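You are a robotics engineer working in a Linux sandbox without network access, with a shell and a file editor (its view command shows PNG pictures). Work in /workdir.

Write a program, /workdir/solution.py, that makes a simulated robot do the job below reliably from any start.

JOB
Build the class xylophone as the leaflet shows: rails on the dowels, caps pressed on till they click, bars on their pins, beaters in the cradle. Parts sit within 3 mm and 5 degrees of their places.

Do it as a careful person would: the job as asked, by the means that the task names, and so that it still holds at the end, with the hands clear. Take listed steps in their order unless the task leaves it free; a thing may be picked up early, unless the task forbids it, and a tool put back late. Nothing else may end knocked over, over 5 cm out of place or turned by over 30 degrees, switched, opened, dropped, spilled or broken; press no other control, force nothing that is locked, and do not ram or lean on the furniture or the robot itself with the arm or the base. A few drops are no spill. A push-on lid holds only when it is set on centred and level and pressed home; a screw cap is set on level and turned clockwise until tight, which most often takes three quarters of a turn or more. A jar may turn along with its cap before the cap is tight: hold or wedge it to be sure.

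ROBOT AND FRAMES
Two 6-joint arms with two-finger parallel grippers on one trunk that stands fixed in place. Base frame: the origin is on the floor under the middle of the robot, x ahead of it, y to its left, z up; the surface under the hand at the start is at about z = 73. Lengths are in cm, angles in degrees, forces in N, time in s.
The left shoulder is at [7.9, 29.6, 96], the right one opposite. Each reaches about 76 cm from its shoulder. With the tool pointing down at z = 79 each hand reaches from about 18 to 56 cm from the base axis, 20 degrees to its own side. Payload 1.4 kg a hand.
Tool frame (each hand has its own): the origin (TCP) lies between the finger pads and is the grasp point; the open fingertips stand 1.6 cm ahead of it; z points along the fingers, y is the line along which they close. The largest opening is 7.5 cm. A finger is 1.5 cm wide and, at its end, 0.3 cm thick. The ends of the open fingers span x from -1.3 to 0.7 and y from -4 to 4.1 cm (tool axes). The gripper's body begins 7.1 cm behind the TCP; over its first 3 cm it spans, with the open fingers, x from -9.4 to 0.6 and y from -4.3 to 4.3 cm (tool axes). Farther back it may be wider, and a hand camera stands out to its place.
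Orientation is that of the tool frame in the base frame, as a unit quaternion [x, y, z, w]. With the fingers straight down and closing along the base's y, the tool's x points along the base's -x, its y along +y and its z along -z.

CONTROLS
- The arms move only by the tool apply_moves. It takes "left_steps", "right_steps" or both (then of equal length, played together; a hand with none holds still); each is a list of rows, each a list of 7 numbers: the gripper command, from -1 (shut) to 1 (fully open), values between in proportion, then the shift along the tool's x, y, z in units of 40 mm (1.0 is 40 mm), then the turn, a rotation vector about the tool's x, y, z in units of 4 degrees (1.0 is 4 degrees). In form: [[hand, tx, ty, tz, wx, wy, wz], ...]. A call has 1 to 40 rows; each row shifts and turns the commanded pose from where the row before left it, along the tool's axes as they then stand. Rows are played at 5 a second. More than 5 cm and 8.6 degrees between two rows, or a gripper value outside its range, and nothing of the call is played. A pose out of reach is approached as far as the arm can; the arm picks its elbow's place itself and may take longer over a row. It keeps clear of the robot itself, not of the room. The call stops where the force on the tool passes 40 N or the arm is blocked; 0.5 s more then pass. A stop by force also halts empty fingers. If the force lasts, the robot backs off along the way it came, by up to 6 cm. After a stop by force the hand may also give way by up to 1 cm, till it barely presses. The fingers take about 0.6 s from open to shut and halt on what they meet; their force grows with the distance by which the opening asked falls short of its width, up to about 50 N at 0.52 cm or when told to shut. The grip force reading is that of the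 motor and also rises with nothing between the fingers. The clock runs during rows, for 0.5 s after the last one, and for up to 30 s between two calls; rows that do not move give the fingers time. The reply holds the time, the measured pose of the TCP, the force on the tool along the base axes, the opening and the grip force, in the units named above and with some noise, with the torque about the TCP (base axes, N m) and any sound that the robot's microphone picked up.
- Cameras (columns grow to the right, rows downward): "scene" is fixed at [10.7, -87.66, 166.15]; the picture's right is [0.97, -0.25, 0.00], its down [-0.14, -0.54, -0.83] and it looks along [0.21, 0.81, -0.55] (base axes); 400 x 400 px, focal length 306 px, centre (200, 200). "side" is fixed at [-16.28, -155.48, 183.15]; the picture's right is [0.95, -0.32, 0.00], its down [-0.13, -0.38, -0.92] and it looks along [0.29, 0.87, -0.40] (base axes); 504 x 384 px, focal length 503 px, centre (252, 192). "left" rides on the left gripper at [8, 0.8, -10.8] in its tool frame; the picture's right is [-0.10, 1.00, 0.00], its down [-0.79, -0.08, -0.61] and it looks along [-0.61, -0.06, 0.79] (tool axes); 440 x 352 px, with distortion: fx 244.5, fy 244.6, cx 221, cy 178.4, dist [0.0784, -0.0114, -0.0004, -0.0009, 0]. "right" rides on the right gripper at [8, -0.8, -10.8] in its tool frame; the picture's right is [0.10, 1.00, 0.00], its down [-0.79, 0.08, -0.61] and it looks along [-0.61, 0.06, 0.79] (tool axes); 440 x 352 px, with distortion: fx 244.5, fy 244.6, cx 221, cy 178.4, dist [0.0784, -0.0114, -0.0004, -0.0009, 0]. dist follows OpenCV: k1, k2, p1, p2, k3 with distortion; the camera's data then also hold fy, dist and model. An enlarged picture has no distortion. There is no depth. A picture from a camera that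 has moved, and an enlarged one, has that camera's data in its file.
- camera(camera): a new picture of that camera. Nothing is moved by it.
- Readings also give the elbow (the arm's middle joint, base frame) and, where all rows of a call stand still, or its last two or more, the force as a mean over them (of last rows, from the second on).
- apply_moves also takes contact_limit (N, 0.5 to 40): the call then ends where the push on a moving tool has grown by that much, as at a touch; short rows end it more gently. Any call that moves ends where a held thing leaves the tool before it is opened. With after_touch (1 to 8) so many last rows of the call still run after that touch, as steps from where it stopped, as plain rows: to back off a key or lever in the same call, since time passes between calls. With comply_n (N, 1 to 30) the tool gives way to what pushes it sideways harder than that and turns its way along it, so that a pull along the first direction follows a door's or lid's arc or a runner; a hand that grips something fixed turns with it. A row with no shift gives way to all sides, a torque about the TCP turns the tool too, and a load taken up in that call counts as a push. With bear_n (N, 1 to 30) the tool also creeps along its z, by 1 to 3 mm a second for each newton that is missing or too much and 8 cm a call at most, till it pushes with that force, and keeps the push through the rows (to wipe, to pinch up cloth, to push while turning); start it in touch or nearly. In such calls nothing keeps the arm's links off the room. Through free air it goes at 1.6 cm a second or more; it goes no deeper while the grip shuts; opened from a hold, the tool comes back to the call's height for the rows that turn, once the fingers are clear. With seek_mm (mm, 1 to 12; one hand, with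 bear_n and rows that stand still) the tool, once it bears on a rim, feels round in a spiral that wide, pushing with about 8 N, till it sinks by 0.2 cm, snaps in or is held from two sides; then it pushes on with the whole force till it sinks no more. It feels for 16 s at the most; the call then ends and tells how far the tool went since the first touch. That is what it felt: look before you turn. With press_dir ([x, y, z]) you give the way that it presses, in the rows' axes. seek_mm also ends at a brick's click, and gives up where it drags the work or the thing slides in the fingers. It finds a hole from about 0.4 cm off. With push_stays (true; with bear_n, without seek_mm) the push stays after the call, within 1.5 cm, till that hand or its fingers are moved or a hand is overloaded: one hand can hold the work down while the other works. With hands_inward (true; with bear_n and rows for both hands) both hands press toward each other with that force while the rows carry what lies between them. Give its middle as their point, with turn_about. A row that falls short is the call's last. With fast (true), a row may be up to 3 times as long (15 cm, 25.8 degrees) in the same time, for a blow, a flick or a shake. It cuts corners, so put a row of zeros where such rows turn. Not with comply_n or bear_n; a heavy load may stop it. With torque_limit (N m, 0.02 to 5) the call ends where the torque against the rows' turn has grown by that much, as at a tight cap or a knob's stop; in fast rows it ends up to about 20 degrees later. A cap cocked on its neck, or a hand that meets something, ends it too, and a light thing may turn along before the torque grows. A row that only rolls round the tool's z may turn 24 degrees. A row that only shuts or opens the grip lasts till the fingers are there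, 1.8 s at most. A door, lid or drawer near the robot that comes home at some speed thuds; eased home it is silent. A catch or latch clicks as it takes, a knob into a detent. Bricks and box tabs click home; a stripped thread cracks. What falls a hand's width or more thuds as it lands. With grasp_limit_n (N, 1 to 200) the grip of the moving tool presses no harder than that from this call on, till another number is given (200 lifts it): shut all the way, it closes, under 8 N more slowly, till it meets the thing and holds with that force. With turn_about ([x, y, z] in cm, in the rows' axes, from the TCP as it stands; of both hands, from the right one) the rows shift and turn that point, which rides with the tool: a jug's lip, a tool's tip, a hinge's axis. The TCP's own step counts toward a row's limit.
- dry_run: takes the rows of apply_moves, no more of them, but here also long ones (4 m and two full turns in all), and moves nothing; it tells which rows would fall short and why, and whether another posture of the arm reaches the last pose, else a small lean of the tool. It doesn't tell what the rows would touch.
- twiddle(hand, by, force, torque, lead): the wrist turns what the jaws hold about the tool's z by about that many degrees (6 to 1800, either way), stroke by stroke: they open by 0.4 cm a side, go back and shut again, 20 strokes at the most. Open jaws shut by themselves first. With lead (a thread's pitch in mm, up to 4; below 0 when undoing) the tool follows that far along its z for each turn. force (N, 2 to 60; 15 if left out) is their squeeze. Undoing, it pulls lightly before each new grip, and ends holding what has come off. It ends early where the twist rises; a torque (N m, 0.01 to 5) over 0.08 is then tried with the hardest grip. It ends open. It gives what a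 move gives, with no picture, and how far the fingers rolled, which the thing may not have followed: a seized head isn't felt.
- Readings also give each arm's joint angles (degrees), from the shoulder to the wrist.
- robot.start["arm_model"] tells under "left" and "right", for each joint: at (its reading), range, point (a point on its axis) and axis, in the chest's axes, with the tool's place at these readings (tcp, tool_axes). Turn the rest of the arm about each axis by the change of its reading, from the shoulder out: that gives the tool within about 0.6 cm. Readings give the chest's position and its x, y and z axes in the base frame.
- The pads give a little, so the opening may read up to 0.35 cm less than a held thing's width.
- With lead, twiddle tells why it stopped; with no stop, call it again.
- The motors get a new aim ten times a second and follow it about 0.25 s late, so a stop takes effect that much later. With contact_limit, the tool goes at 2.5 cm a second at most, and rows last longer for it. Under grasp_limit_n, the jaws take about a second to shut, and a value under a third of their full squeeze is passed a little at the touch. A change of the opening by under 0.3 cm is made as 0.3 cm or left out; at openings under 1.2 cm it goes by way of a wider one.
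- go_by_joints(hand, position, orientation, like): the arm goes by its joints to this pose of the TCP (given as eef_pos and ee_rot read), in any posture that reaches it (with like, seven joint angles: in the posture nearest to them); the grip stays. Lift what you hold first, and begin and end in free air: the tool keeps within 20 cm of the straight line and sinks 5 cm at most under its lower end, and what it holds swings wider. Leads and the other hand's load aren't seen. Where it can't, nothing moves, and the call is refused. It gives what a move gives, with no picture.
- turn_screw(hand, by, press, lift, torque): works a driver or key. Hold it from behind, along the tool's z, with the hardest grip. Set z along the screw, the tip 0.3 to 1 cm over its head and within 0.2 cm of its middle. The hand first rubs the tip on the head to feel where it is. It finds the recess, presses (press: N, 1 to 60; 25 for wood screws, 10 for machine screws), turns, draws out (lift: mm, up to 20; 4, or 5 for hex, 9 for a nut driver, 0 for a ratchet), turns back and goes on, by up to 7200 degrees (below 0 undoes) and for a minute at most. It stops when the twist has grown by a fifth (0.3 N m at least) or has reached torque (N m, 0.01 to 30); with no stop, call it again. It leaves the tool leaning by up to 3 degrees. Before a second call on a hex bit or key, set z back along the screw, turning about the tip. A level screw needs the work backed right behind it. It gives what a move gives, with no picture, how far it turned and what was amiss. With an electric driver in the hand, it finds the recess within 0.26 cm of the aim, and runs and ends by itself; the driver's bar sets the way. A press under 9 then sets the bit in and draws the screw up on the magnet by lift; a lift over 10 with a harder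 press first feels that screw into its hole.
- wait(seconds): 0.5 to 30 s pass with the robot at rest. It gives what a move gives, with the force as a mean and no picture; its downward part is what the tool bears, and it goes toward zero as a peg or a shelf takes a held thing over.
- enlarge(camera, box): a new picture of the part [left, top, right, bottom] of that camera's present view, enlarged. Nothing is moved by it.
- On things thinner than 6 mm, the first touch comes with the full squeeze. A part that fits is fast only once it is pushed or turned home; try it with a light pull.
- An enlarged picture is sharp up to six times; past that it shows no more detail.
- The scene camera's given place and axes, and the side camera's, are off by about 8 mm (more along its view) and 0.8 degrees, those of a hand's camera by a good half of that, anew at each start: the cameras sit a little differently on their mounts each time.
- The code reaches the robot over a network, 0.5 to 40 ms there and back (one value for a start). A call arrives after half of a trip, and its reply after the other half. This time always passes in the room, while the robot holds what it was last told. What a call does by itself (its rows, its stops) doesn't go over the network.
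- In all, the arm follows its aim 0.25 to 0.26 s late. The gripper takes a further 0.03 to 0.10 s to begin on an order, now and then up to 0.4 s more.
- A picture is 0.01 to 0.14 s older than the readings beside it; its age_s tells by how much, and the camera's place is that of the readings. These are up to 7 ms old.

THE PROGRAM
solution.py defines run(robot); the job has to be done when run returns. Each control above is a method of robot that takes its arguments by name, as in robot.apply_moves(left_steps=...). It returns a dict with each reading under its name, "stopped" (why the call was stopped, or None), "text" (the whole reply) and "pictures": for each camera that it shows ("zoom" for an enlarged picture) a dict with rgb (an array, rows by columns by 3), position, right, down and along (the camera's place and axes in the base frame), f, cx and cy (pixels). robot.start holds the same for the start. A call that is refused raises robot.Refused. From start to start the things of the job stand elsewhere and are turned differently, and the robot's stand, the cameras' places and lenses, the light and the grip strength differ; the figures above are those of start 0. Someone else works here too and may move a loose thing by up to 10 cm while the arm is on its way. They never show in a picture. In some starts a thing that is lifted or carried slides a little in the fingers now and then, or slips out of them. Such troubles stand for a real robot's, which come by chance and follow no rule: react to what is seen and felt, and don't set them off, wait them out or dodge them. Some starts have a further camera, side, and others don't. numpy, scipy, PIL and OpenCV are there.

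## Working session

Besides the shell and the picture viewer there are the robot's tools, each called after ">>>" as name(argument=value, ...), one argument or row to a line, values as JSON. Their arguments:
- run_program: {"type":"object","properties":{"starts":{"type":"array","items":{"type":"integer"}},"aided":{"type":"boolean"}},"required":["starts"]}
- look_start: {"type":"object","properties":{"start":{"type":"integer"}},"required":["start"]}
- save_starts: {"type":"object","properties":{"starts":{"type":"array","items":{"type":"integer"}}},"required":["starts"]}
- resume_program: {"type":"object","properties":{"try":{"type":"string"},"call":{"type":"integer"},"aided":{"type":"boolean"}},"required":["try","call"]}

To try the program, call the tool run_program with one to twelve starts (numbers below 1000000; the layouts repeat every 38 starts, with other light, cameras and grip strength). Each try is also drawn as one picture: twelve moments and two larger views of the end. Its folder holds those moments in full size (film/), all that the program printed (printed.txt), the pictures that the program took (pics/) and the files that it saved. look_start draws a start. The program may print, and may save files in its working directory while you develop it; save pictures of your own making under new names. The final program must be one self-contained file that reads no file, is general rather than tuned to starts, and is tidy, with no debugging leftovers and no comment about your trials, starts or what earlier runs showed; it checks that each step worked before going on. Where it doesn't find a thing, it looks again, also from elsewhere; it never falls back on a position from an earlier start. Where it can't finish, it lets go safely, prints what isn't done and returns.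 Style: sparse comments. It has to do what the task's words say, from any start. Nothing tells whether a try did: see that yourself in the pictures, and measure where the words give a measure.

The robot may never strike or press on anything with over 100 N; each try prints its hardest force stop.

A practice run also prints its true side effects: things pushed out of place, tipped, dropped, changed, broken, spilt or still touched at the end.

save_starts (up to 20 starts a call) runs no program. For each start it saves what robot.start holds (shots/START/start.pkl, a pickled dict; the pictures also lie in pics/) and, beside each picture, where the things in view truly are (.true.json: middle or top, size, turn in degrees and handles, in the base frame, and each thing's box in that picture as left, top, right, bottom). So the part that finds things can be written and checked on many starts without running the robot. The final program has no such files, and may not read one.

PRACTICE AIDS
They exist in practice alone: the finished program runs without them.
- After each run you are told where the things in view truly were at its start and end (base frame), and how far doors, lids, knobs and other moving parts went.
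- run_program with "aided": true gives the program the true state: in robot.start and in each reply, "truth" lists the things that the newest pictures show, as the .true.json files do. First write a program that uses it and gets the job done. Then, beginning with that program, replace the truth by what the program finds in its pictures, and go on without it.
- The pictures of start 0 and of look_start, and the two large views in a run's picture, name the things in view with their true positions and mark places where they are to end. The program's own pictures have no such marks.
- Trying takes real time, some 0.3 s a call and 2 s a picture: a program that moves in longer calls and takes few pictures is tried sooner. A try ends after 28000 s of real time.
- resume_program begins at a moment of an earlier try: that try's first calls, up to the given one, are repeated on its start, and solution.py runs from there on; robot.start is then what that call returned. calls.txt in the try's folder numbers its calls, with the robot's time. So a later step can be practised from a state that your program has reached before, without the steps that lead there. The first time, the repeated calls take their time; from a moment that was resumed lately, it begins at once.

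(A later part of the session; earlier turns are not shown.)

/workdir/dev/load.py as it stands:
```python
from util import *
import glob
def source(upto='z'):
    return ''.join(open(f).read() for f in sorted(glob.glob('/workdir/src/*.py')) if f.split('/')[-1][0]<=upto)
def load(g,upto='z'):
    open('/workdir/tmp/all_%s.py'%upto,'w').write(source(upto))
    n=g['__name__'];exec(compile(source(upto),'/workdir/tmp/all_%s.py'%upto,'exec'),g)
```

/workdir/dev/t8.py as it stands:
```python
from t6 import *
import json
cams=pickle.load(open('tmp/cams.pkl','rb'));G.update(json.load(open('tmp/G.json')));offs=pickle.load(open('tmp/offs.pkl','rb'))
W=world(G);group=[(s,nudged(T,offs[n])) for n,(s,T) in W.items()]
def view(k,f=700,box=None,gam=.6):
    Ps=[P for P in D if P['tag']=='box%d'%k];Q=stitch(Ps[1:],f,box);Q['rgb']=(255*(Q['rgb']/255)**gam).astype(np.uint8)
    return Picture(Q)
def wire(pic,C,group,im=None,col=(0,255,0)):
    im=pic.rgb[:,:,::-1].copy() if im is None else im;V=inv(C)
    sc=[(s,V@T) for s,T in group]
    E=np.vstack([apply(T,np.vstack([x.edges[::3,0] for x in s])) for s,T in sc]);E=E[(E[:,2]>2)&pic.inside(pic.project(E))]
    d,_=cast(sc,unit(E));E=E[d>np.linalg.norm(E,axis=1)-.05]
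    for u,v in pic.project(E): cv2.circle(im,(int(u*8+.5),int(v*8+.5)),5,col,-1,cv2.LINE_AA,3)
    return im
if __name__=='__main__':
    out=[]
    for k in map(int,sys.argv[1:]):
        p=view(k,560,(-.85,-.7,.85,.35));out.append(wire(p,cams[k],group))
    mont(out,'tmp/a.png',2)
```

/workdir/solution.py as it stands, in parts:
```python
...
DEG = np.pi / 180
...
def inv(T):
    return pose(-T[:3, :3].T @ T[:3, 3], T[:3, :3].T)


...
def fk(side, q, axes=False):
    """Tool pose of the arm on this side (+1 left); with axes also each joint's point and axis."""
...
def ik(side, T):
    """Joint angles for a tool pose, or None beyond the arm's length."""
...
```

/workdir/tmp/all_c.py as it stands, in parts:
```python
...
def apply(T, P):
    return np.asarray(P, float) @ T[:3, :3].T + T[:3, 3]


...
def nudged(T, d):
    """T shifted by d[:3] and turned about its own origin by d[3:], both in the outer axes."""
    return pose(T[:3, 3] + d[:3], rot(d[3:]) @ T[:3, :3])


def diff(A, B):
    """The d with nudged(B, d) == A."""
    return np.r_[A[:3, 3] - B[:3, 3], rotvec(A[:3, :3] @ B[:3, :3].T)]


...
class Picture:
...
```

View /workdir/tmp/a.png

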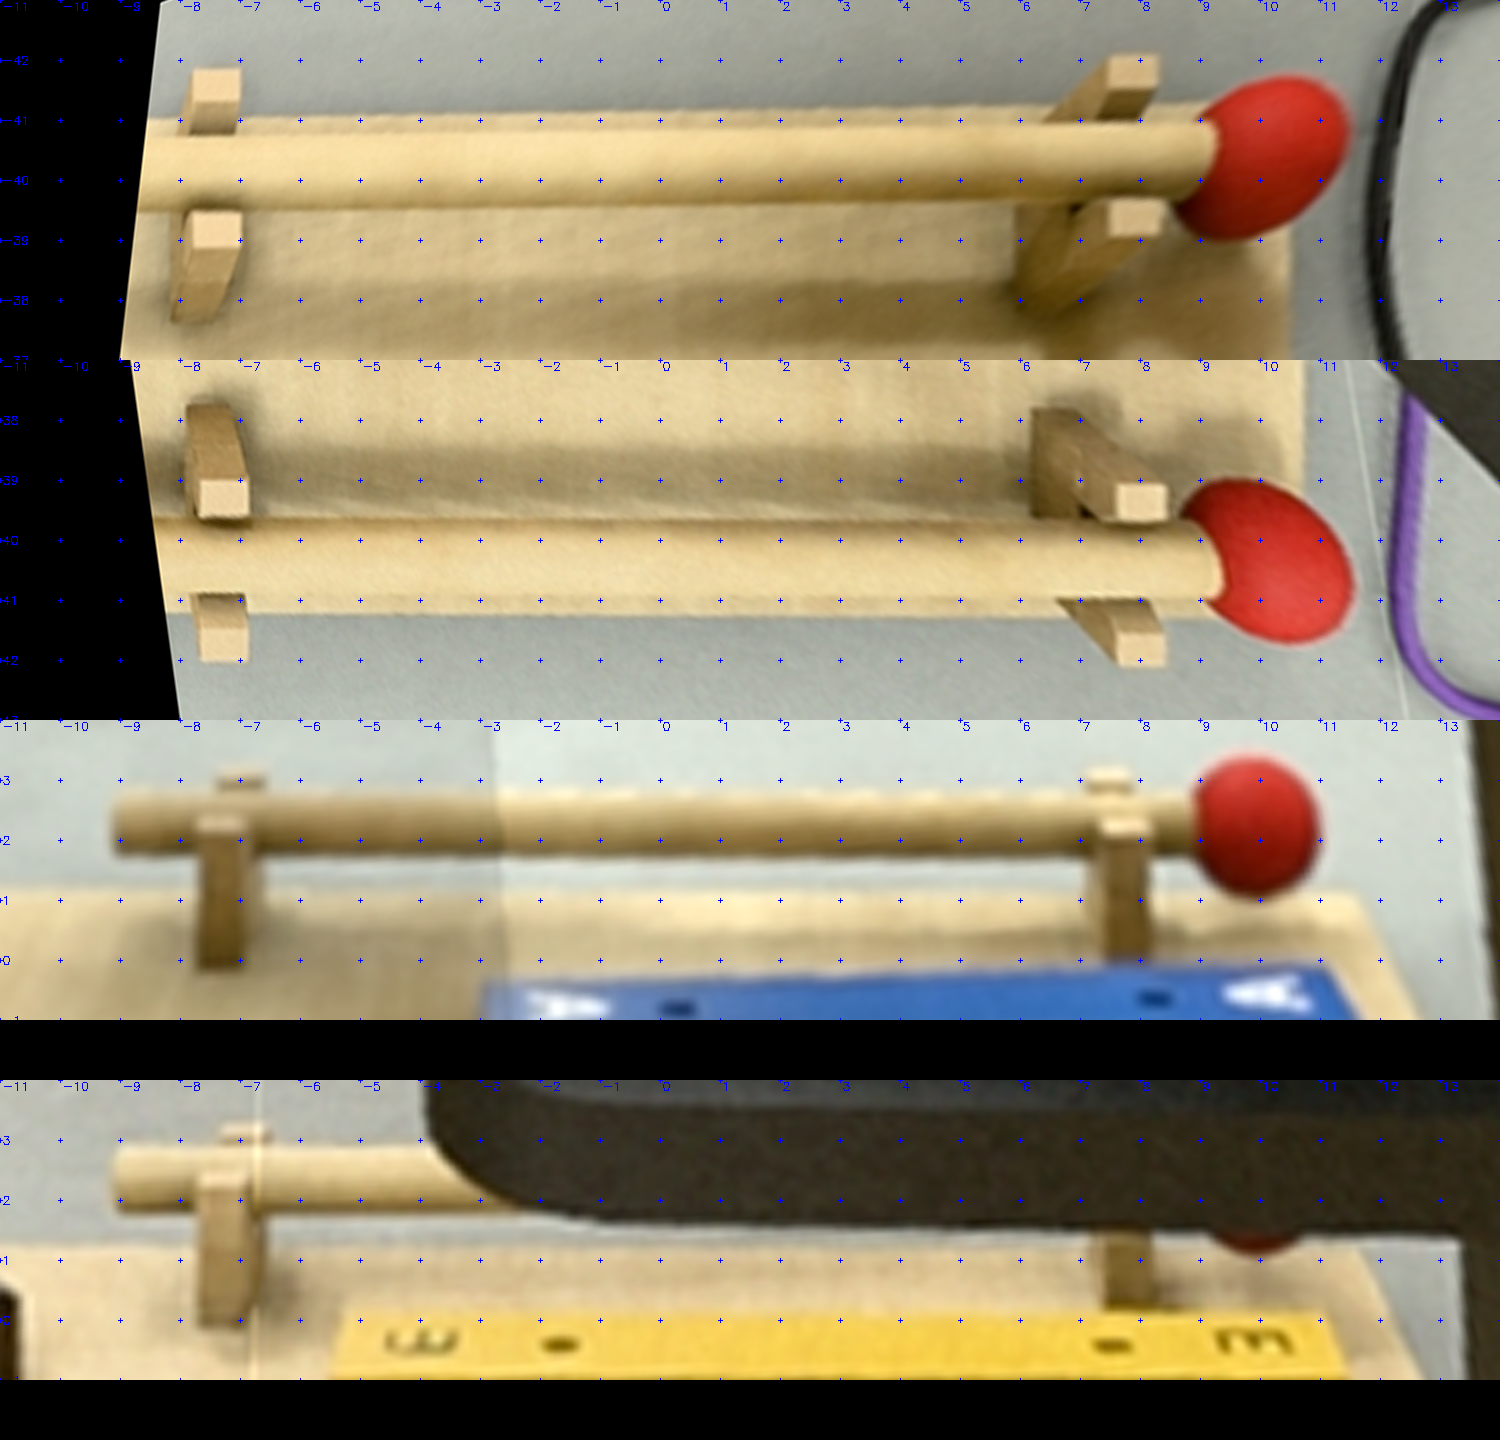

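View /workdir/tmp/b.png

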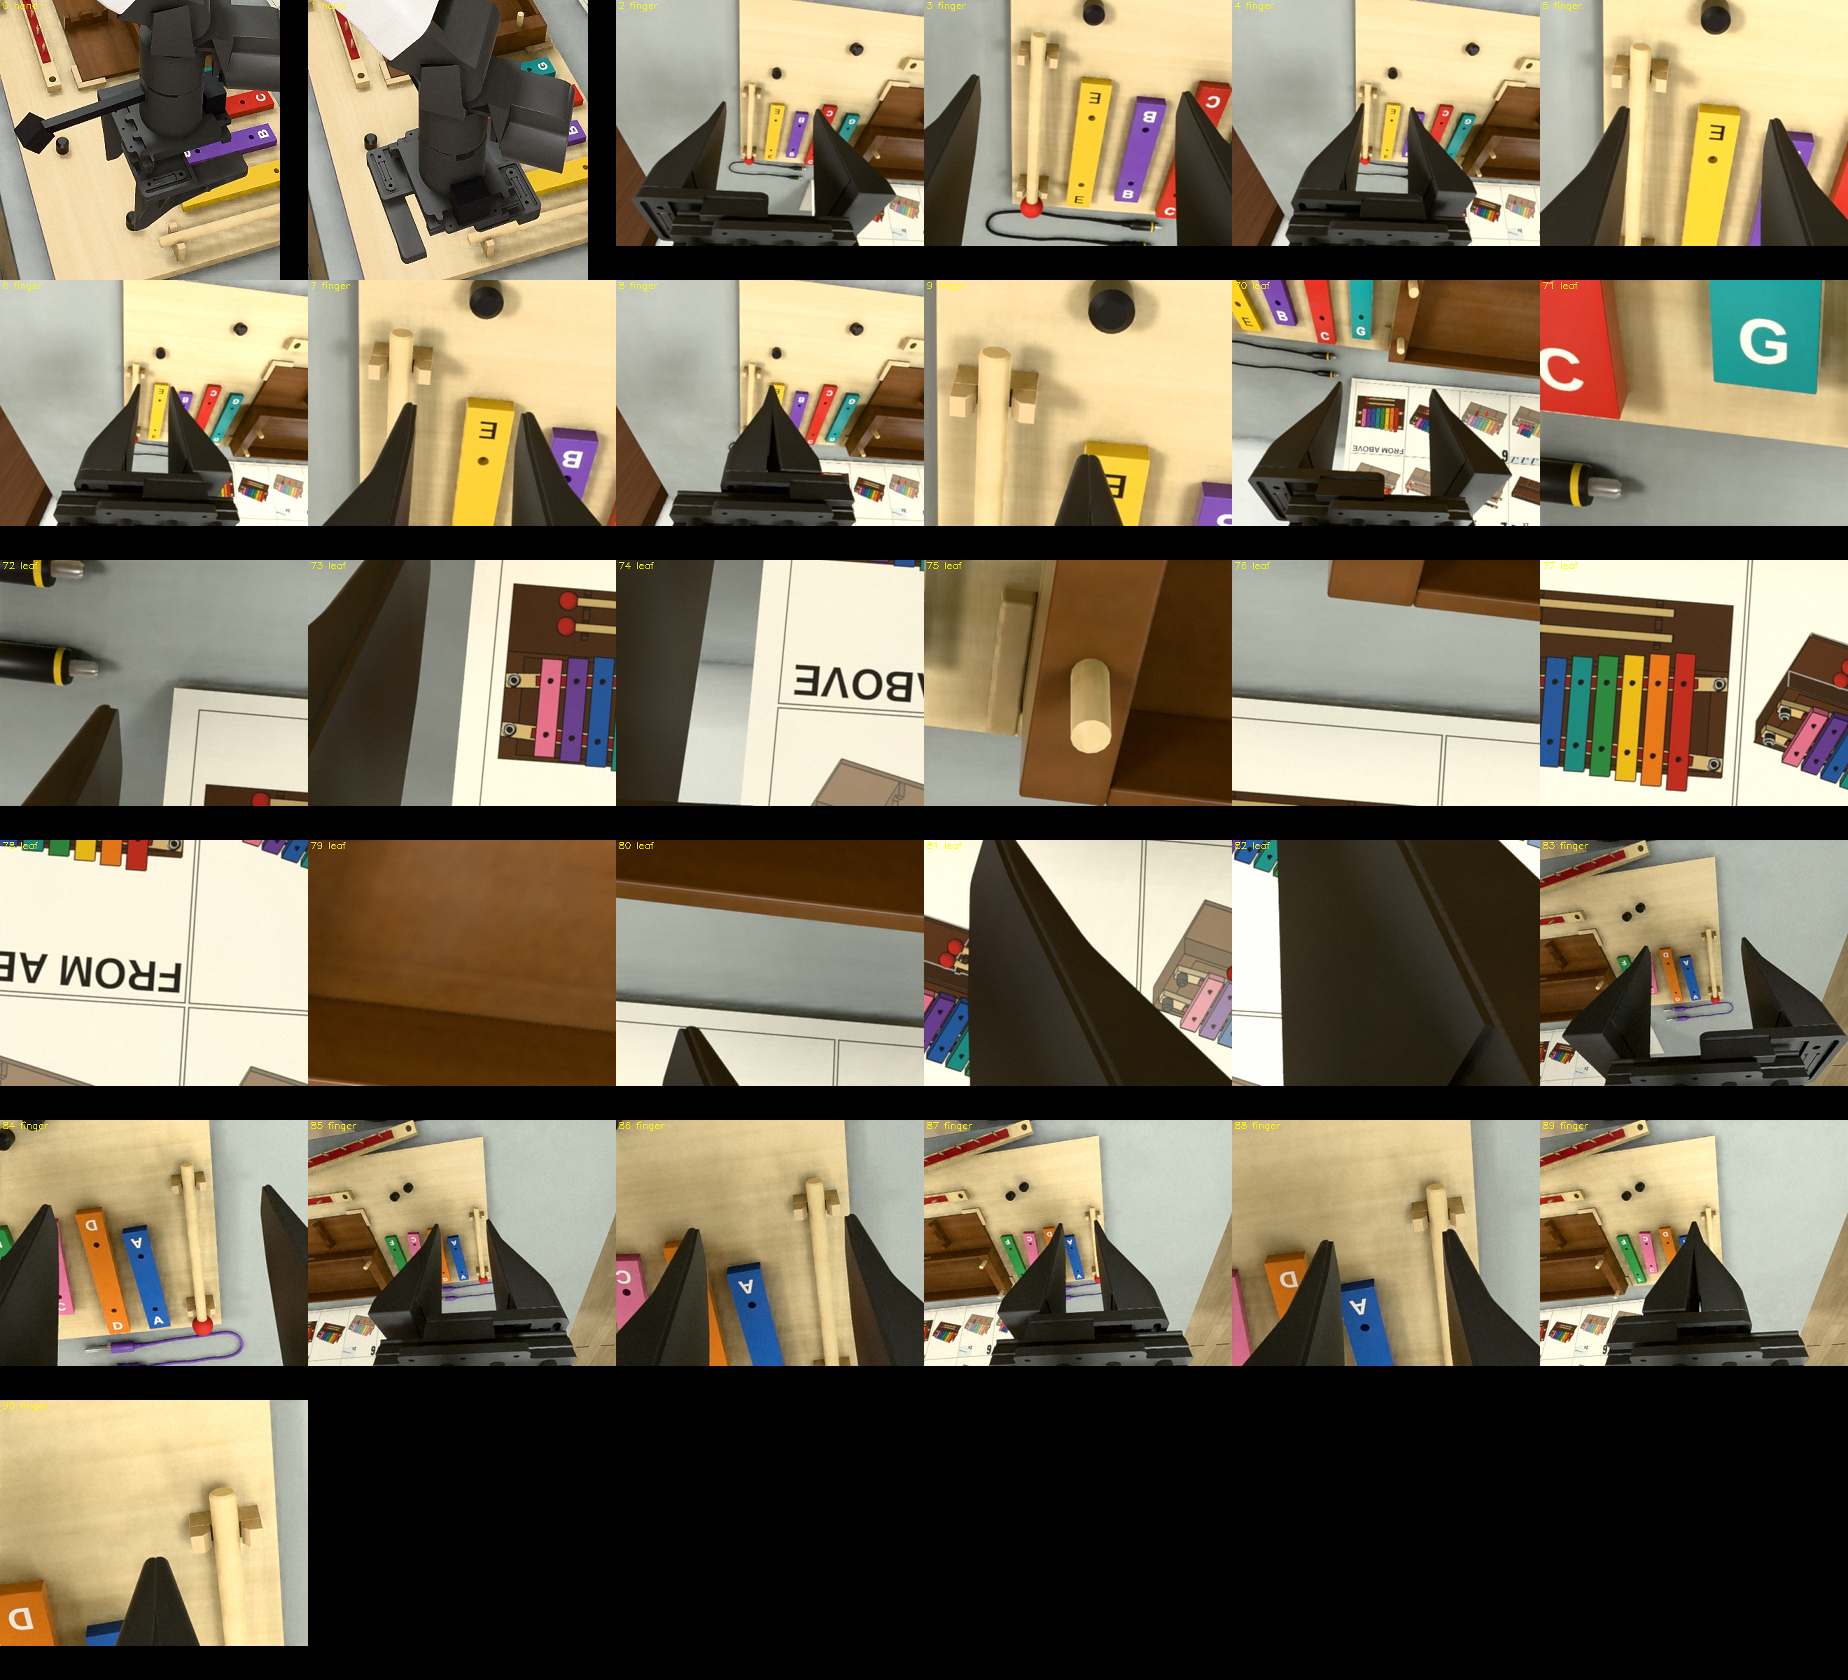

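```bash
cd /workdir; cat > dev/t11.py <<'E'
from t8 import *
from scipy.optimize import least_squares
for side,ks in ((-1,range(12)),(1,range(12,24))):
    S=[]
    for k in ks:
        P=[P for P in D if P['tag']=='box%d'%k][0];Cr=Picture(P).read;T=P['T'];C=cams[k].copy()
        C[:3,3]=(C[:3,3]-(43.9,-1,74.2))*.9976+(43.9,-1,74.2)
        Tt=C@inv(Cr)@T;e=diff(Tt,T);S.append((P['q'],T,Cr,C))
        print(k,T[:3,3].round(1),(P['q']/DEG).round(0),e[:3].round(2),(e[3:]/DEG).round(2))
    def grav(q):
        T,p,a=fk(side,q,True);cs=[(p[1]+p[2])/2,(p[2]+p[3])/2,p[4],apply(T,(-3,0,-9))];ms=[1.4,1.0,.6,.9];first=[1,2,3,5]
        return np.array([sum(m*np.cross(c-p[j],-Z)@a[j] for c,m,f in zip(cs,ms,first) if f>=j) for j in range(6)])/10
    def model(x,mode,q,T,Cr):
        he=nudged(np.eye(4),x[:6])@inv(T)@Cr
        dq=np.zeros(6);Tt=T
        if 'j' in mode: dq=dq+x[6:12]
        if 'g' in mode: dq=dq+x[12:18]*grav(q)
        if 's' in mode: dq=dq+x[24:30]*q
        Tt=fk(side,q+dq)
        if 'b' in mode: Tt=nudged(Tt,x[18:24])
        return Tt@he
    for mode in ('b','j','jg','jb','jgb','js','jgs'):
        def f(x):
            r=[]
            for q,T,Cr,C in S:
                M=inv(Cr)@T;d=diff(model(x,mode,q,T,Cr)@M,C@M);r.append(np.r_[d[:3],d[3:]*20])
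            return np.r_[np.ravel(r),x*np.r_[[.1]*3,[4]*3,[.3]*6,[1]*6,[.03]*3,[.3]*3,[.3]*6]]
        s=least_squares(f,np.zeros(30));r=s.fun[:72].reshape(-1,6);x=s.x
        print(mode,'rms',r[:,:3].std(0),r[:,3:].std(0)/20/DEG,'\n    he',x[:3],x[3:6]/DEG,'j',x[6:12]/DEG,'g',x[12:18]/DEG,'b',x[18:21],x[21:24]/DEG,'s',x[24:])
E
python3 dev/t11.py
```

```text
0 [43.6 -9.2 91.2] [ 29.  33. -13.  57.   7.  28.] [-0.43  0.17  0.25] [-0.38 -2.75  0.97]
1 [ 45.8 -10.9  87.6] [27. 24. 11. 25.  4.  6.] [-0.95  0.08  1.02] [ 0.31 -2.47  1.09]
2 [38.  -7.4 90.1] [ 36.  38. -19.  70.   0.  -4.] [-0.1   0.11  0.07] [ 0.1  -2.95  0.95]
3 [ 41.7 -16.9  89.5] [ 26.  32.  -7.  65.   0. -54.] [0.07 0.18 0.31] [-0.22 -2.28  1.3 ]
4 [43.6 -9.6 88.2] [ 29.  35. -11.  58. -13. -60.] [ 0.3  -0.08  0.21] [-0.42 -2.26  0.88]
5 [ 45.7 -15.7  85.6] [ 19.  26.  12.  28.  -5. -11.] [-0.35  0.04  0.35] [-0.61 -2.49  0.98]
6 [37.8 -1.1 86.1] [ 41.  38. -11.  53.   5.  30.] [-0.33  0.23  0.11] [-0.06 -2.66  1.03]
7 [32.3 -3.2 89.6] [41. 32. -8. 66.  0. 41.] [-0.29  0.36 -0.07] [-0.02 -3.17  1.05]
8 [ 39.8 -23.   93.4] [11. 28. -9. 73.  0. 11.] [-0.62 -0.21  0.05] [ 0.22 -3.74  1.19]
9 [47.8  2.8 90.1] [ 40.  39. -15.  33.   8.  12.] [-0.46  0.21  0.21] [-0.44 -2.79  0.38]
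10 [35.1 -6.1 83.6] [ 41.  30.  10.  44.  -7. -48.] [0.08 0.23 0.33] [-0.69 -4.01  1.01]
11 [ 29.9 -10.8  89.7] [40. 20. 11. 60. -0. -6.] [-0.23  0.3  -0.  ] [ 0.31 -3.01  1.33]
b rms [0.185 0.171 0.303] [0.28  0.523 0.252] 
    he [ 0.106 -0.289 -0.473] [-0.25   0.156 -0.436] j [-0.  0. -0.  0. -0. -0.] g [-0. -0.  0. -0. -0.  0.] b [-0.256  0.426 -0.199] [-0.174 -3.065  0.544] s [0. 0. 0. 0. 0. 0.]
j rms [0.199 0.205 0.226] [0.591 0.53  0.248] 
    he [ 0.273 -0.149 -0.411] [-0.178 -0.058  0.023] j [ 1.235 -1.658  2.919 -3.522  1.777 -0.128] g [0. 0. 0. 0. 0. 0.] b [0. 0. 0.] [0. 0. 0.] s [0. 0. 0. 0. 0. 0.]
jg rms [0.202 0.2   0.158] [0.558 0.494 0.243] 
    he [ 0.3   -0.132  0.011] [-0.29   0.144  0.02 ] j [ 1.269 -5.28   4.426 -3.193  1.882 -0.087] g [-0.     0.317 -0.313  0.764  2.368  0.129] b [0. 0. 0.] [0. 0. 0.] s [0. 0. 0. 0. 0. 0.]
jb rms [0.145 0.126 0.201] [0.441 0.528 0.19 ] 
    he [ 0.259 -0.269 -0.326] [-0.476  0.19   0.111] j [-0.34   0.462  1.325 -3.466  1.215 -0.709] g [-0. -0.  0. -0.  0.  0.] b [-1.087  0.663  0.808] [-0.173 -1.169  0.905] s [0. 0. 0. 0. 0. 0.]
jgb rms [0.136 0.115 0.17 ] [0.388 0.49  0.2  ] 
    he [ 0.276 -0.263 -0.465] [-0.471  0.275  0.038] j [-0.324 -3.886  6.418 -1.339  1.344 -0.718] g [ 0.     0.339 -1.234  1.292  2.875  0.082] b [-0.858  0.816 -0.541] [ 0.028 -1.217  0.833] s [0. 0. 0. 0. 0. 0.]
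js rms [0.226 0.175 0.149] [0.544 0.492 0.269] 
    he [ 0.248 -0.126  0.01 ] [-0.225 -0.037  0.019] j [ 1.063 -3.483  2.764 -2.098  1.817 -0.111] g [-0. -0.  0. -0.  0.  0.] b [-0.  0. -0.] [-0. -0.  0.] s [ 0.006  0.04  -0.006 -0.015 -0.016  0.   ]
jgs rms [0.199 0.155 0.158] [0.555 0.499 0.276] 
    he [ 0.423 -0.038  0.297] [-0.383  0.452  0.005] j [ 1.005 -0.424 -2.912 -3.374  1.951 -0.14 ] g [-0.    -0.773  1.099  0.526  5.408  0.111] b [-0.  0.  0.] [-0. -0. -0.] s [ 0.006  0.164  0.014  0.009  0.033 -0.001]
12 [43.5  7.2 91.2] [-31.  35. -17.  59.  -7. -30.] [ 0.44  0.8  -0.52] [ 3.11  1.9  -1.8 ]
13 [45.7  8.8 87.7] [-29.  26.   8.  27.  -5.  -8.] [ 0.32  0.44 -0.84] [ 3.58  1.53 -1.52]
14 [38.   5.3 90.2] [-38.  41. -24.  72.  -0.   1.] [ 0.69  0.72 -0.36] [ 2.94  0.99 -1.96]
15 [41.9 14.9 89.7] [-28.  34. -11.  68.  -0.  52.] [ 0.32  0.23 -0.32] [ 2.41  1.74 -2.35]
16 [43.8  7.4 88.2] [-31.  38. -15.  59.  12.  58.] [ 0.35  0.56 -0.5 ] [ 2.85  1.32 -1.73]
17 [45.7 13.8 85.6] [-21.  27.  11.  29.   4.   8.] [ 0.27  0.25 -0.73] [ 2.9   1.8  -1.77]
18 [38.  -0.9 86.3] [-43.  42. -17.  56.  -5. -32.] [ 0.61  0.87 -0.57] [ 3.69  1.04 -1.89]
19 [32.5  1.  89.6] [-44.  36. -14.  68.  -1. -43.] [ 0.8   1.01 -0.59] [ 3.25  0.85 -2.03]
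20 [40.2 21.  93.5] [-14.  28. -11.  72.  -1. -14.] [ 0.25  0.27 -0.38] [ 1.83  1.86 -2.25]
21 [47.5 -4.7 90.2] [-42.  41. -20.  36.  -9. -14.] [ 0.66  0.73 -1.03] [ 4.2   1.01 -1.19]
22 [35.2  4.  83.6] [-43.  32.   5.  46.   7.  45.] [ 0.57  0.8  -0.59] [ 3.3   0.62 -1.84]
23 [29.9  8.6 89.6] [-42.  22.   7.  60.   0.   3.] [ 0.63  0.57 -0.4 ] [ 2.81  0.86 -2.43]
b rms [0.177 0.249 0.199] [0.454 0.457 0.238] 
    he [-0.04   0.017 -0.249] [-0.175  0.105  1.598] j [ 0. -0. -0. -0.  0. -0.] g [-0.  0. -0. -0.  0.  0.] b [ 0.488  0.601 -0.817] [ 2.69   1.406 -0.387] s [0. 0. 0. 0. 0. 0.]
j rms [0.116 0.259 0.116] [0.209 0.265 0.206] 
    he [-0.293 -0.12  -0.113] [0.121 0.005 0.033] j [ 0.354  2.553 -2.395  2.583 -1.606  2.504] g [0. 0. 0. 0. 0. 0.] b [0. 0. 0.] [0. 0. 0.] s [0. 0. 0. 0. 0. 0.]
jg rms [0.11  0.26  0.089] [0.224 0.223 0.202] 
    he [-0.227 -0.14   0.08 ] [ 0.105 -0.017  0.036] j [ 0.37   3.204 -2.304  3.008 -1.605  2.513] g [ 0.    -0.065 -0.118  0.518  2.914  0.46 ] b [0. 0. 0.] [0. 0. 0.] s [0. 0. 0. 0. 0. 0.]
jb rms [0.05  0.099 0.079] [0.155 0.222 0.164] 
    he [-0.257 -0.1   -0.182] [-0.01  -0.044  0.033] j [-0.11  -0.414  0.478  3.245 -0.968  1.889] g [ 0.  0. -0. -0.  0. -0.] b [ 1.482 -0.325 -0.875] [ 0.239 -0.741 -0.094] s [0. 0. 0. 0. 0. 0.]
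jgb rms [0.055 0.086 0.058] [0.069 0.141 0.167] 
    he [-0.219 -0.112 -0.083] [-0.001 -0.009  0.049] j [-0.135 -2.63   3.333  4.286 -1.058  1.898] g [-0.     0.171 -0.675  0.935  1.797  0.137] b [ 1.623 -0.422 -1.378] [ 0.103 -0.798 -0.049] s [0. 0. 0. 0. 0. 0.]
js rms [0.061 0.102 0.083] [0.256 0.216 0.283] 
    he [-0.309 -0.061  0.137] [-0.046 -0.395  0.024] j [-0.836  2.82  -3.134  4.001 -1.517  2.47 ] g [ 0. -0.  0. -0.  0.  0.] b [ 0. -0. -0.] [0. 0. 0.] s [-0.034 -0.004  0.007 -0.008 -0.052 -0.001]
jgs rms [0.066 0.087 0.066] [0.241 0.164 0.288] 
    he [-0.404  0.003 -0.213] [-0.032 -0.692  0.013] j [-0.916 -2.313  6.743  0.835 -1.541  2.408] g [ 0.     0.997 -1.884  2.689 -3.066  0.699] b [-0.  0. -0.] [-0.  0.  0.] s [-0.035 -0.13   0.009  0.035 -0.075 -0.001]
```

```bash
cd /workdir; sed -n '/^def run/,$p' solution.py; cat > dev/t12.py <<'E'
from load import *
load(globals(),'a')
S=pickle.load(open('runs/007_start0/survey.pkl','rb'));R=S['R']
print(len(R),R[0]['r'].keys())
prev=None
for i,m in enumerate(R):
    qc,q=ik(-1,m['cmd']),ik(-1,m['T'])
    if prev is not None and i>18: print(i,m['n'],'dc',((qc-prev[0])/DEG).round(2),'dq',((q-prev[1])/DEG).round(2),'err',((qc-q)/DEG).round(2))
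    prev=qc,q
    if i>64:break
E
python3 dev/t12.py
```

```text
def run(robot):
    R=A(robot,'right');L=A(robot,'left')
    bx,by=43.9,-1
    L.go(tool([28,38,97]));R.go(tool([30,-38,92]))
    for yaw in (0,90):
        R.go(tool([30,-42,90],yaw*DEG*-1)); R.fixed('scene',R.T[:3,3]+[0,0,6],13,'hand')
    R.go(tool([30,-38,92]))
    for a in (R,L):
      for g in (1,0,-.33,-1):
        a.grip(g);a.grip(g);a.pic(tag='finger')
        w=45+25*(g+1)
        a.pic([220-w,100,220+w,100+1.6*w],'finger')
      a.grip(1)
    def tiles(a,tag,n=2):
        a.show();a.pic(tag=tag)
        for y in range(n):
            for x in range(n): a.pic([x*440/n,y*352/n*.7,(x+1)*440/n,(y*.7+1)*352/n],tag)
    k=0
    for a in (R,L):
      s=a.side
      for (x,y,z,yaw,th) in [(0,4,97,0,0),(0,8,91,0,15),(2,10,88,-20,30),(-6,6,90,-40,0),(-2,16,90,-80,0),(0,8,88,-90,15),(2,15,86,-30,25),(-6,0,86,-10,10),(-12,2,90,0,0),(-4,22,94,0,0),(4,-4,90,-25,35),(-9,5,84,-90,10),(-14,10,90,-45,0)]:
        T=tool([bx+x,by+y*s,z],yaw*s*DEG,th*DEG)
        if a.go(T) is not None: tiles(a,'box%d'%k); k+=1
      a.go(tool([28,38*s,95]))
    R.go(tool([50,-18,88],0,15*DEG))
    R.pic(tag='leaf')
    for x in (130,200,270): 
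        for y in (60,110,160,210): R.pic([x,y,x+76,y+61],'leaf')
    rng=np.random.default_rng(0)
    for a in (R,):
      for T in (tool([40,-25,88],0,10*DEG),tool([58,-22,88],0,25*DEG)):
        a.go(T);q=ik(a.side,T);a.moves.append('id')
        for i in range(40):
            a.goq(q+rng.normal(size=6)*DEG*(1.5 if i<25 else .4),hold=1)
    pickle.dump(dict(pics=R.log+L.log,R=R.moves,L=L.moves),open('survey.pkl','wb'))
111 dict_keys(['stopped', 'time', 'left_eef_pos', 'left_ee_rot', 'left_ft_force', 'left_moment', 'left_finger_gap', 'left_gripper_force', 'left_joint angles', 'left_elbow', 'right_eef_pos', 'right_ee_rot', 'right_ft_force', 'right_moment', 'right_finger_gap', 'right_gripper_force', 'right_joint angles', 'right_elbow', "right joints allow a turn about the tool's z of", 'chest position', 'chest axes'])
19 7 dc [ 22.76  14.27 -24.58  26.3   10.    41.32] dq [ 22.34  12.51 -22.91  24.93  10.18  41.55] err [ 0.06  0.83 -1.09  0.79  0.31  0.54]
20 4 dc [ 0.43 -7.9   4.49 11.98 -5.17 10.82] dq [ 0.15 -6.31  3.05 12.48 -4.37 10.56] err [ 0.33 -0.76  0.35  0.28 -0.5   0.79]
21 9 dc [-31.35  -4.97  -1.65   6.62   0.   -31.35] dq [-30.8   -4.58  -1.33   7.03  -0.03 -30.11] err [-0.21 -1.15  0.02 -0.13 -0.46 -0.44]
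22 12 dc [ 29.5   12.42  -6.31 -40.2    8.46   1.9 ] dq [ 29.16  11.04  -6.21 -39.75   7.85   1.36] err [ 0.13  0.23 -0.08 -0.58  0.15  0.1 ]
23 12 dc [  1.5   -9.96  25.08  12.32 -15.95 -60.46] dq [  1.41  -9.13  25.07  11.13 -15.49 -60.04] err [ 0.22 -0.59 -0.06  0.61 -0.31 -0.32]
24 8 dc [-2.06 -9.8   0.82 15.63  7.49 42.51] dq [-1.61 -9.99  0.82 15.81  6.92 41.76] err [-0.22 -0.41 -0.07  0.43  0.25  0.42]
25 12 dc [-56.16 -17.85   9.61   8.24   0.   -11.16] dq [-56.49 -17.95   9.24   8.39   0.4  -10.73] err [ 0.11 -0.3   0.3   0.28 -0.15 -0.  ]
26 13 dc [ 32.13  38.24 -36.78 -15.95   3.91  31.63] dq [ 32.03  36.99 -35.53 -15.58   3.38  31.01] err [ 0.21  0.95 -0.95 -0.09  0.38  0.62]
27 6 dc [ -7.24 -20.13  30.63  -5.91  -2.52  -6.87] dq [ -6.7  -18.45  29.35  -5.97  -1.68  -5.83] err [-0.34 -0.73  0.32 -0.03 -0.47 -0.42]Traceback (most recent call last):
  File "/workdir/dev/t12.py", line 7, in <module>
    qc,q=ik(-1,m['cmd']),ik(-1,m['T'])
               ~^^^^^^^
TypeError: string indices must be integers, not 'str'
```

```bash
cd /workdir; cat > dev/t12.py <<'E'
from load import *
load(globals(),'a')
S=pickle.load(open('runs/007_start0/survey.pkl','rb'));R=S['R']
prev=None
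for i,m in enumerate(R):
    if m=='id': print('--');continue
    qc,q=ik(-1,m['cmd']),ik(-1,m['T'])
    if prev is not None and i>28 and i<72: print(i,m['n'],'pre',((qc-prev[1])/DEG).round(2),'dq',((q-prev[1])/DEG).round(2),'err',((qc-q)/DEG).round(2))
    prev=qc,q
E
python3 dev/t12.py
```

```text
--
29 2 pre [-0.15 -0.92  1.28  0.13 -1.27  0.12] dq [-0.05 -0.24  1.01  0.14 -0.95  0.04] err [-0.11 -0.69  0.27 -0.   -0.32  0.08]
30 2 pre [ 1.66  0.93 -1.75 -2.06 -0.46 -0.4 ] dq [ 1.46  0.27 -0.95 -1.88  0.04 -0.17] err [ 0.2   0.66 -0.8  -0.18 -0.49 -0.23]
31 3 pre [-5.25 -1.08 -1.61  0.62 -0.38 -0.76] dq [-4.9  -0.6  -0.38 -0.04 -0.07 -0.53] err [-0.34 -0.49 -1.23  0.67 -0.3  -0.24]
32 3 pre [ 3.76  1.41  0.44  3.81 -0.49  0.76] dq [ 3.27  0.58  0.3   3.24 -0.32  0.32] err [ 0.5   0.82  0.14  0.58 -0.17  0.44]
33 2 pre [ 1.23 -0.6  -0.78 -2.86  0.14  0.24] dq [ 0.87 -0.11  0.04 -2.38 -0.04 -0.06] err [ 0.37 -0.49 -0.82 -0.48  0.18  0.31]
34 2 pre [-2.5  -0.94  0.06  1.72  1.19  0.51] dq [-2.41 -0.26  0.07  1.35  0.69  0.18] err [-0.09 -0.68 -0.01  0.37  0.5   0.33]
35 2 pre [ 0.44 -0.56  1.4   1.8  -1.71  2.06] dq [ 0.17  0.06  0.73  1.64 -1.61  1.44] err [ 0.27 -0.62  0.67  0.16 -0.1   0.63]
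36 2 pre [ 3.27  0.75 -0.11 -2.55  3.98  1.3 ] dq [ 2.91  0.45  0.02 -2.23  3.57  0.81] err [ 0.36  0.3  -0.13 -0.33  0.41  0.48]
37 2 pre [ 1.04  1.1   0.01 -1.67 -1.78 -1.47] dq [ 0.75  0.68 -0.03 -1.63 -1.61 -1.21] err [ 0.29  0.42  0.04 -0.04 -0.17 -0.27]
38 2 pre [-4.34 -0.96  0.15  2.82 -1.94 -2.24] dq [-4.   -0.31  0.2   2.25 -1.46 -1.92] err [-0.34 -0.66 -0.05  0.57 -0.48 -0.32]
39 2 pre [ 0.93 -3.    1.92 -1.21  1.79  0.28] dq [ 0.41 -2.21  1.6  -1.    1.04 -0.01] err [ 0.52 -0.79  0.32 -0.21  0.76  0.3 ]
40 2 pre [ 3.55  2.94 -1.34 -2.77  0.34  1.71] dq [ 3.19  2.59 -0.69 -2.49  0.01  1.46] err [ 0.36  0.35 -0.65 -0.28  0.33  0.26]
41 2 pre [-0.51 -2.55  1.14  1.04 -0.74  0.63] dq [-0.24 -1.56  0.81  0.32 -0.53  0.03] err [-0.27 -0.99  0.33  0.72 -0.21  0.6 ]
42 2 pre [-1.7   2.94 -2.12  1.75  0.22 -2.44] dq [-1.43  2.2  -0.92  0.84  0.09 -2.23] err [-0.27  0.74 -1.2   0.91  0.13 -0.21]
43 2 pre [-2.26 -1.32 -0.62  3.8  -0.44  3.96] dq [-1.91 -1.01 -0.02  3.21 -0.08  3.62] err [-0.35 -0.31 -0.6   0.58 -0.36  0.33]
44 2 pre [ 1.13  1.11 -2.12 -2.46  1.15 -0.65] dq [ 0.93  0.41 -1.49 -2.14  0.98 -0.31] err [ 0.2   0.7  -0.63 -0.32  0.16 -0.34]
45 3 pre [ 0.88 -2.54 -2.   -1.32  0.54 -0.4 ] dq [ 0.79 -1.93 -0.87 -1.13  0.22 -0.09] err [ 0.09 -0.61 -1.12 -0.19  0.33 -0.31]
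46 2 pre [-0.4  -1.34  2.2  -0.01 -1.5  -0.87] dq [-0.1  -0.71  1.63 -0.03 -1.02 -0.44] err [-0.3  -0.63  0.56  0.02 -0.48 -0.42]
47 2 pre [-3.43  1.56 -1.62  2.1   0.48 -1.05] dq [-2.92  0.8  -0.62  1.51  0.34 -0.64] err [-0.51  0.76 -0.99  0.59  0.13 -0.41]
48 2 pre [ 3.91 -0.96  2.01  1.52  1.51  1.03] dq [ 3.79 -0.35  1.92  0.81  1.08  0.74] err [ 0.12 -0.61  0.09  0.71  0.43  0.29]
49 2 pre [ 0.26  1.79 -1.93 -2.52 -1.04 -2.61] dq [ 0.05  1.25 -1.27 -2.31 -0.74 -2.11] err [ 0.21  0.55 -0.66 -0.21 -0.29 -0.5 ]
50 2 pre [-3.1  -0.33 -1.63  0.38 -1.65  1.06] dq [-2.64 -0.13 -0.8   0.07 -1.35  0.59] err [-0.47 -0.2  -0.82  0.31 -0.3   0.46]
51 2 pre [2.2  1.4  0.01 3.42 3.37 1.79] dq [2.06 0.48 0.06 3.01 2.94 1.52] err [ 0.14  0.91 -0.05  0.41  0.43  0.26]
52 2 pre [-3.94  0.77  0.48 -0.52 -1.11 -0.89] dq [-3.35  0.12  0.46 -0.28 -0.78 -0.65] err [-0.59  0.66  0.02 -0.24 -0.33 -0.23]
53 3 pre [ 3.44 -1.72 -3.34 -1.04 -2.09  0.81] dq [ 3.15 -0.93 -2.89 -0.47 -1.77  0.49] err [ 0.29 -0.79 -0.45 -0.56 -0.33  0.33]
54 2 pre [-0.31 -0.22  2.06 -0.61  0.88 -1.89] dq [-0.31  0.03  2.06 -0.5   0.5  -1.73] err [ 0.01 -0.25  0.   -0.11  0.37 -0.16]
55 2 pre [ 0.24 -0.33 -0.13 -0.87  0.58  0.32] dq [ 0.15  0.1   0.03 -0.44  0.29  0.01] err [ 0.09 -0.42 -0.17 -0.43  0.29  0.31]
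56 2 pre [-0.24 -0.48  1.03  0.51  0.12 -0.17] dq [-0.12 -0.19  0.84  0.04  0.01  0.  ] err [-0.12 -0.29  0.19  0.47  0.11 -0.17]
57 2 pre [ 0.75  0.17 -0.11  0.51  0.44  0.57] dq [ 0.3   0.05 -0.04  0.25  0.13  0.29] err [ 0.45  0.12 -0.07  0.26  0.31  0.28]
58 2 pre [ 0.03 -0.3  -1.08  0.65 -0.83  0.03] dq [-0.14  0.07 -0.11  0.08 -0.6  -0.09] err [ 0.17 -0.37 -0.97  0.58 -0.22  0.12]
59 2 pre [-0.16 -0.73 -0.13  0.09  0.38  0.42] dq [-0.21 -0.08  0.03  0.06  0.11  0.13] err [ 0.05 -0.65 -0.17  0.03  0.27  0.3 ]
60 2 pre [-0.06  0.32 -0.27 -0.08 -0.33 -0.43] dq [ 0.05  0.01  0.08 -0.24 -0.23 -0.28] err [-0.1   0.31 -0.35  0.16 -0.1  -0.15]
61 2 pre [ 0.52 -0.27 -0.6   1.    0.16  0.14] dq [ 0.27  0.04 -0.13  0.44  0.09  0.04] err [ 0.25 -0.31 -0.48  0.56  0.07  0.1 ]
62 2 pre [-0.37 -0.06 -0.63 -0.34 -0.06  0.63] dq [-0.15 -0.09  0.11 -0.48  0.09  0.41] err [-0.22  0.03 -0.74  0.14 -0.15  0.21]
63 2 pre [ 0.29 -0.4  -0.41 -0.13  0.31  0.47] dq [ 0.18  0.02 -0.08  0.08  0.14  0.17] err [ 0.11 -0.42 -0.33 -0.21  0.16  0.3 ]
64 2 pre [-0.16  0.7  -0.71  0.54  0.27 -0.02] dq [-0.2   0.18 -0.2   0.36 -0.07 -0.07] err [ 0.04  0.51 -0.51  0.18  0.35  0.05]
65 2 pre [-0.02 -0.64 -0.54  1.18  0.39 -0.98] dq [ 0.   -0.01 -0.26  0.99  0.2  -0.58] err [-0.02 -0.63 -0.28  0.18  0.19 -0.4 ]
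66 2 pre [-0.28 -0.13 -0.14 -0.5   0.62  0.35] dq [ 0.03 -0.02  0.08 -0.49  0.3   0.11] err [-0.31 -0.11 -0.22 -0.01  0.32  0.23]
67 2 pre [-0.23 -0.79 -0.3  -1.15  0.4   0.93] dq [-0.15 -0.09  0.05 -0.99  0.16  0.4 ] err [-0.08 -0.7  -0.35 -0.15  0.24  0.53]
68 2 pre [-0.4  -0.77 -0.78  0.05 -1.48 -0.56] dq [-0.05 -0.23 -0.01 -0.05 -1.27 -0.29] err [-0.35 -0.54 -0.77  0.1  -0.22 -0.27]
69 8 pre [  1.41  27.81 -42.43   0.16   3.54   0.7 ] dq [  1.13  26.81 -41.54   0.47   2.87   0.22] err [ 0.28  1.01 -0.9  -0.31  0.67  0.48]
--
71 2 pre [ 2.23  0.49  0.38 -1.04  3.32  0.78] dq [ 2.01 -0.06  0.18 -0.27  2.85  0.56] err [ 0.22  0.54  0.2  -0.77  0.46  0.22]
```

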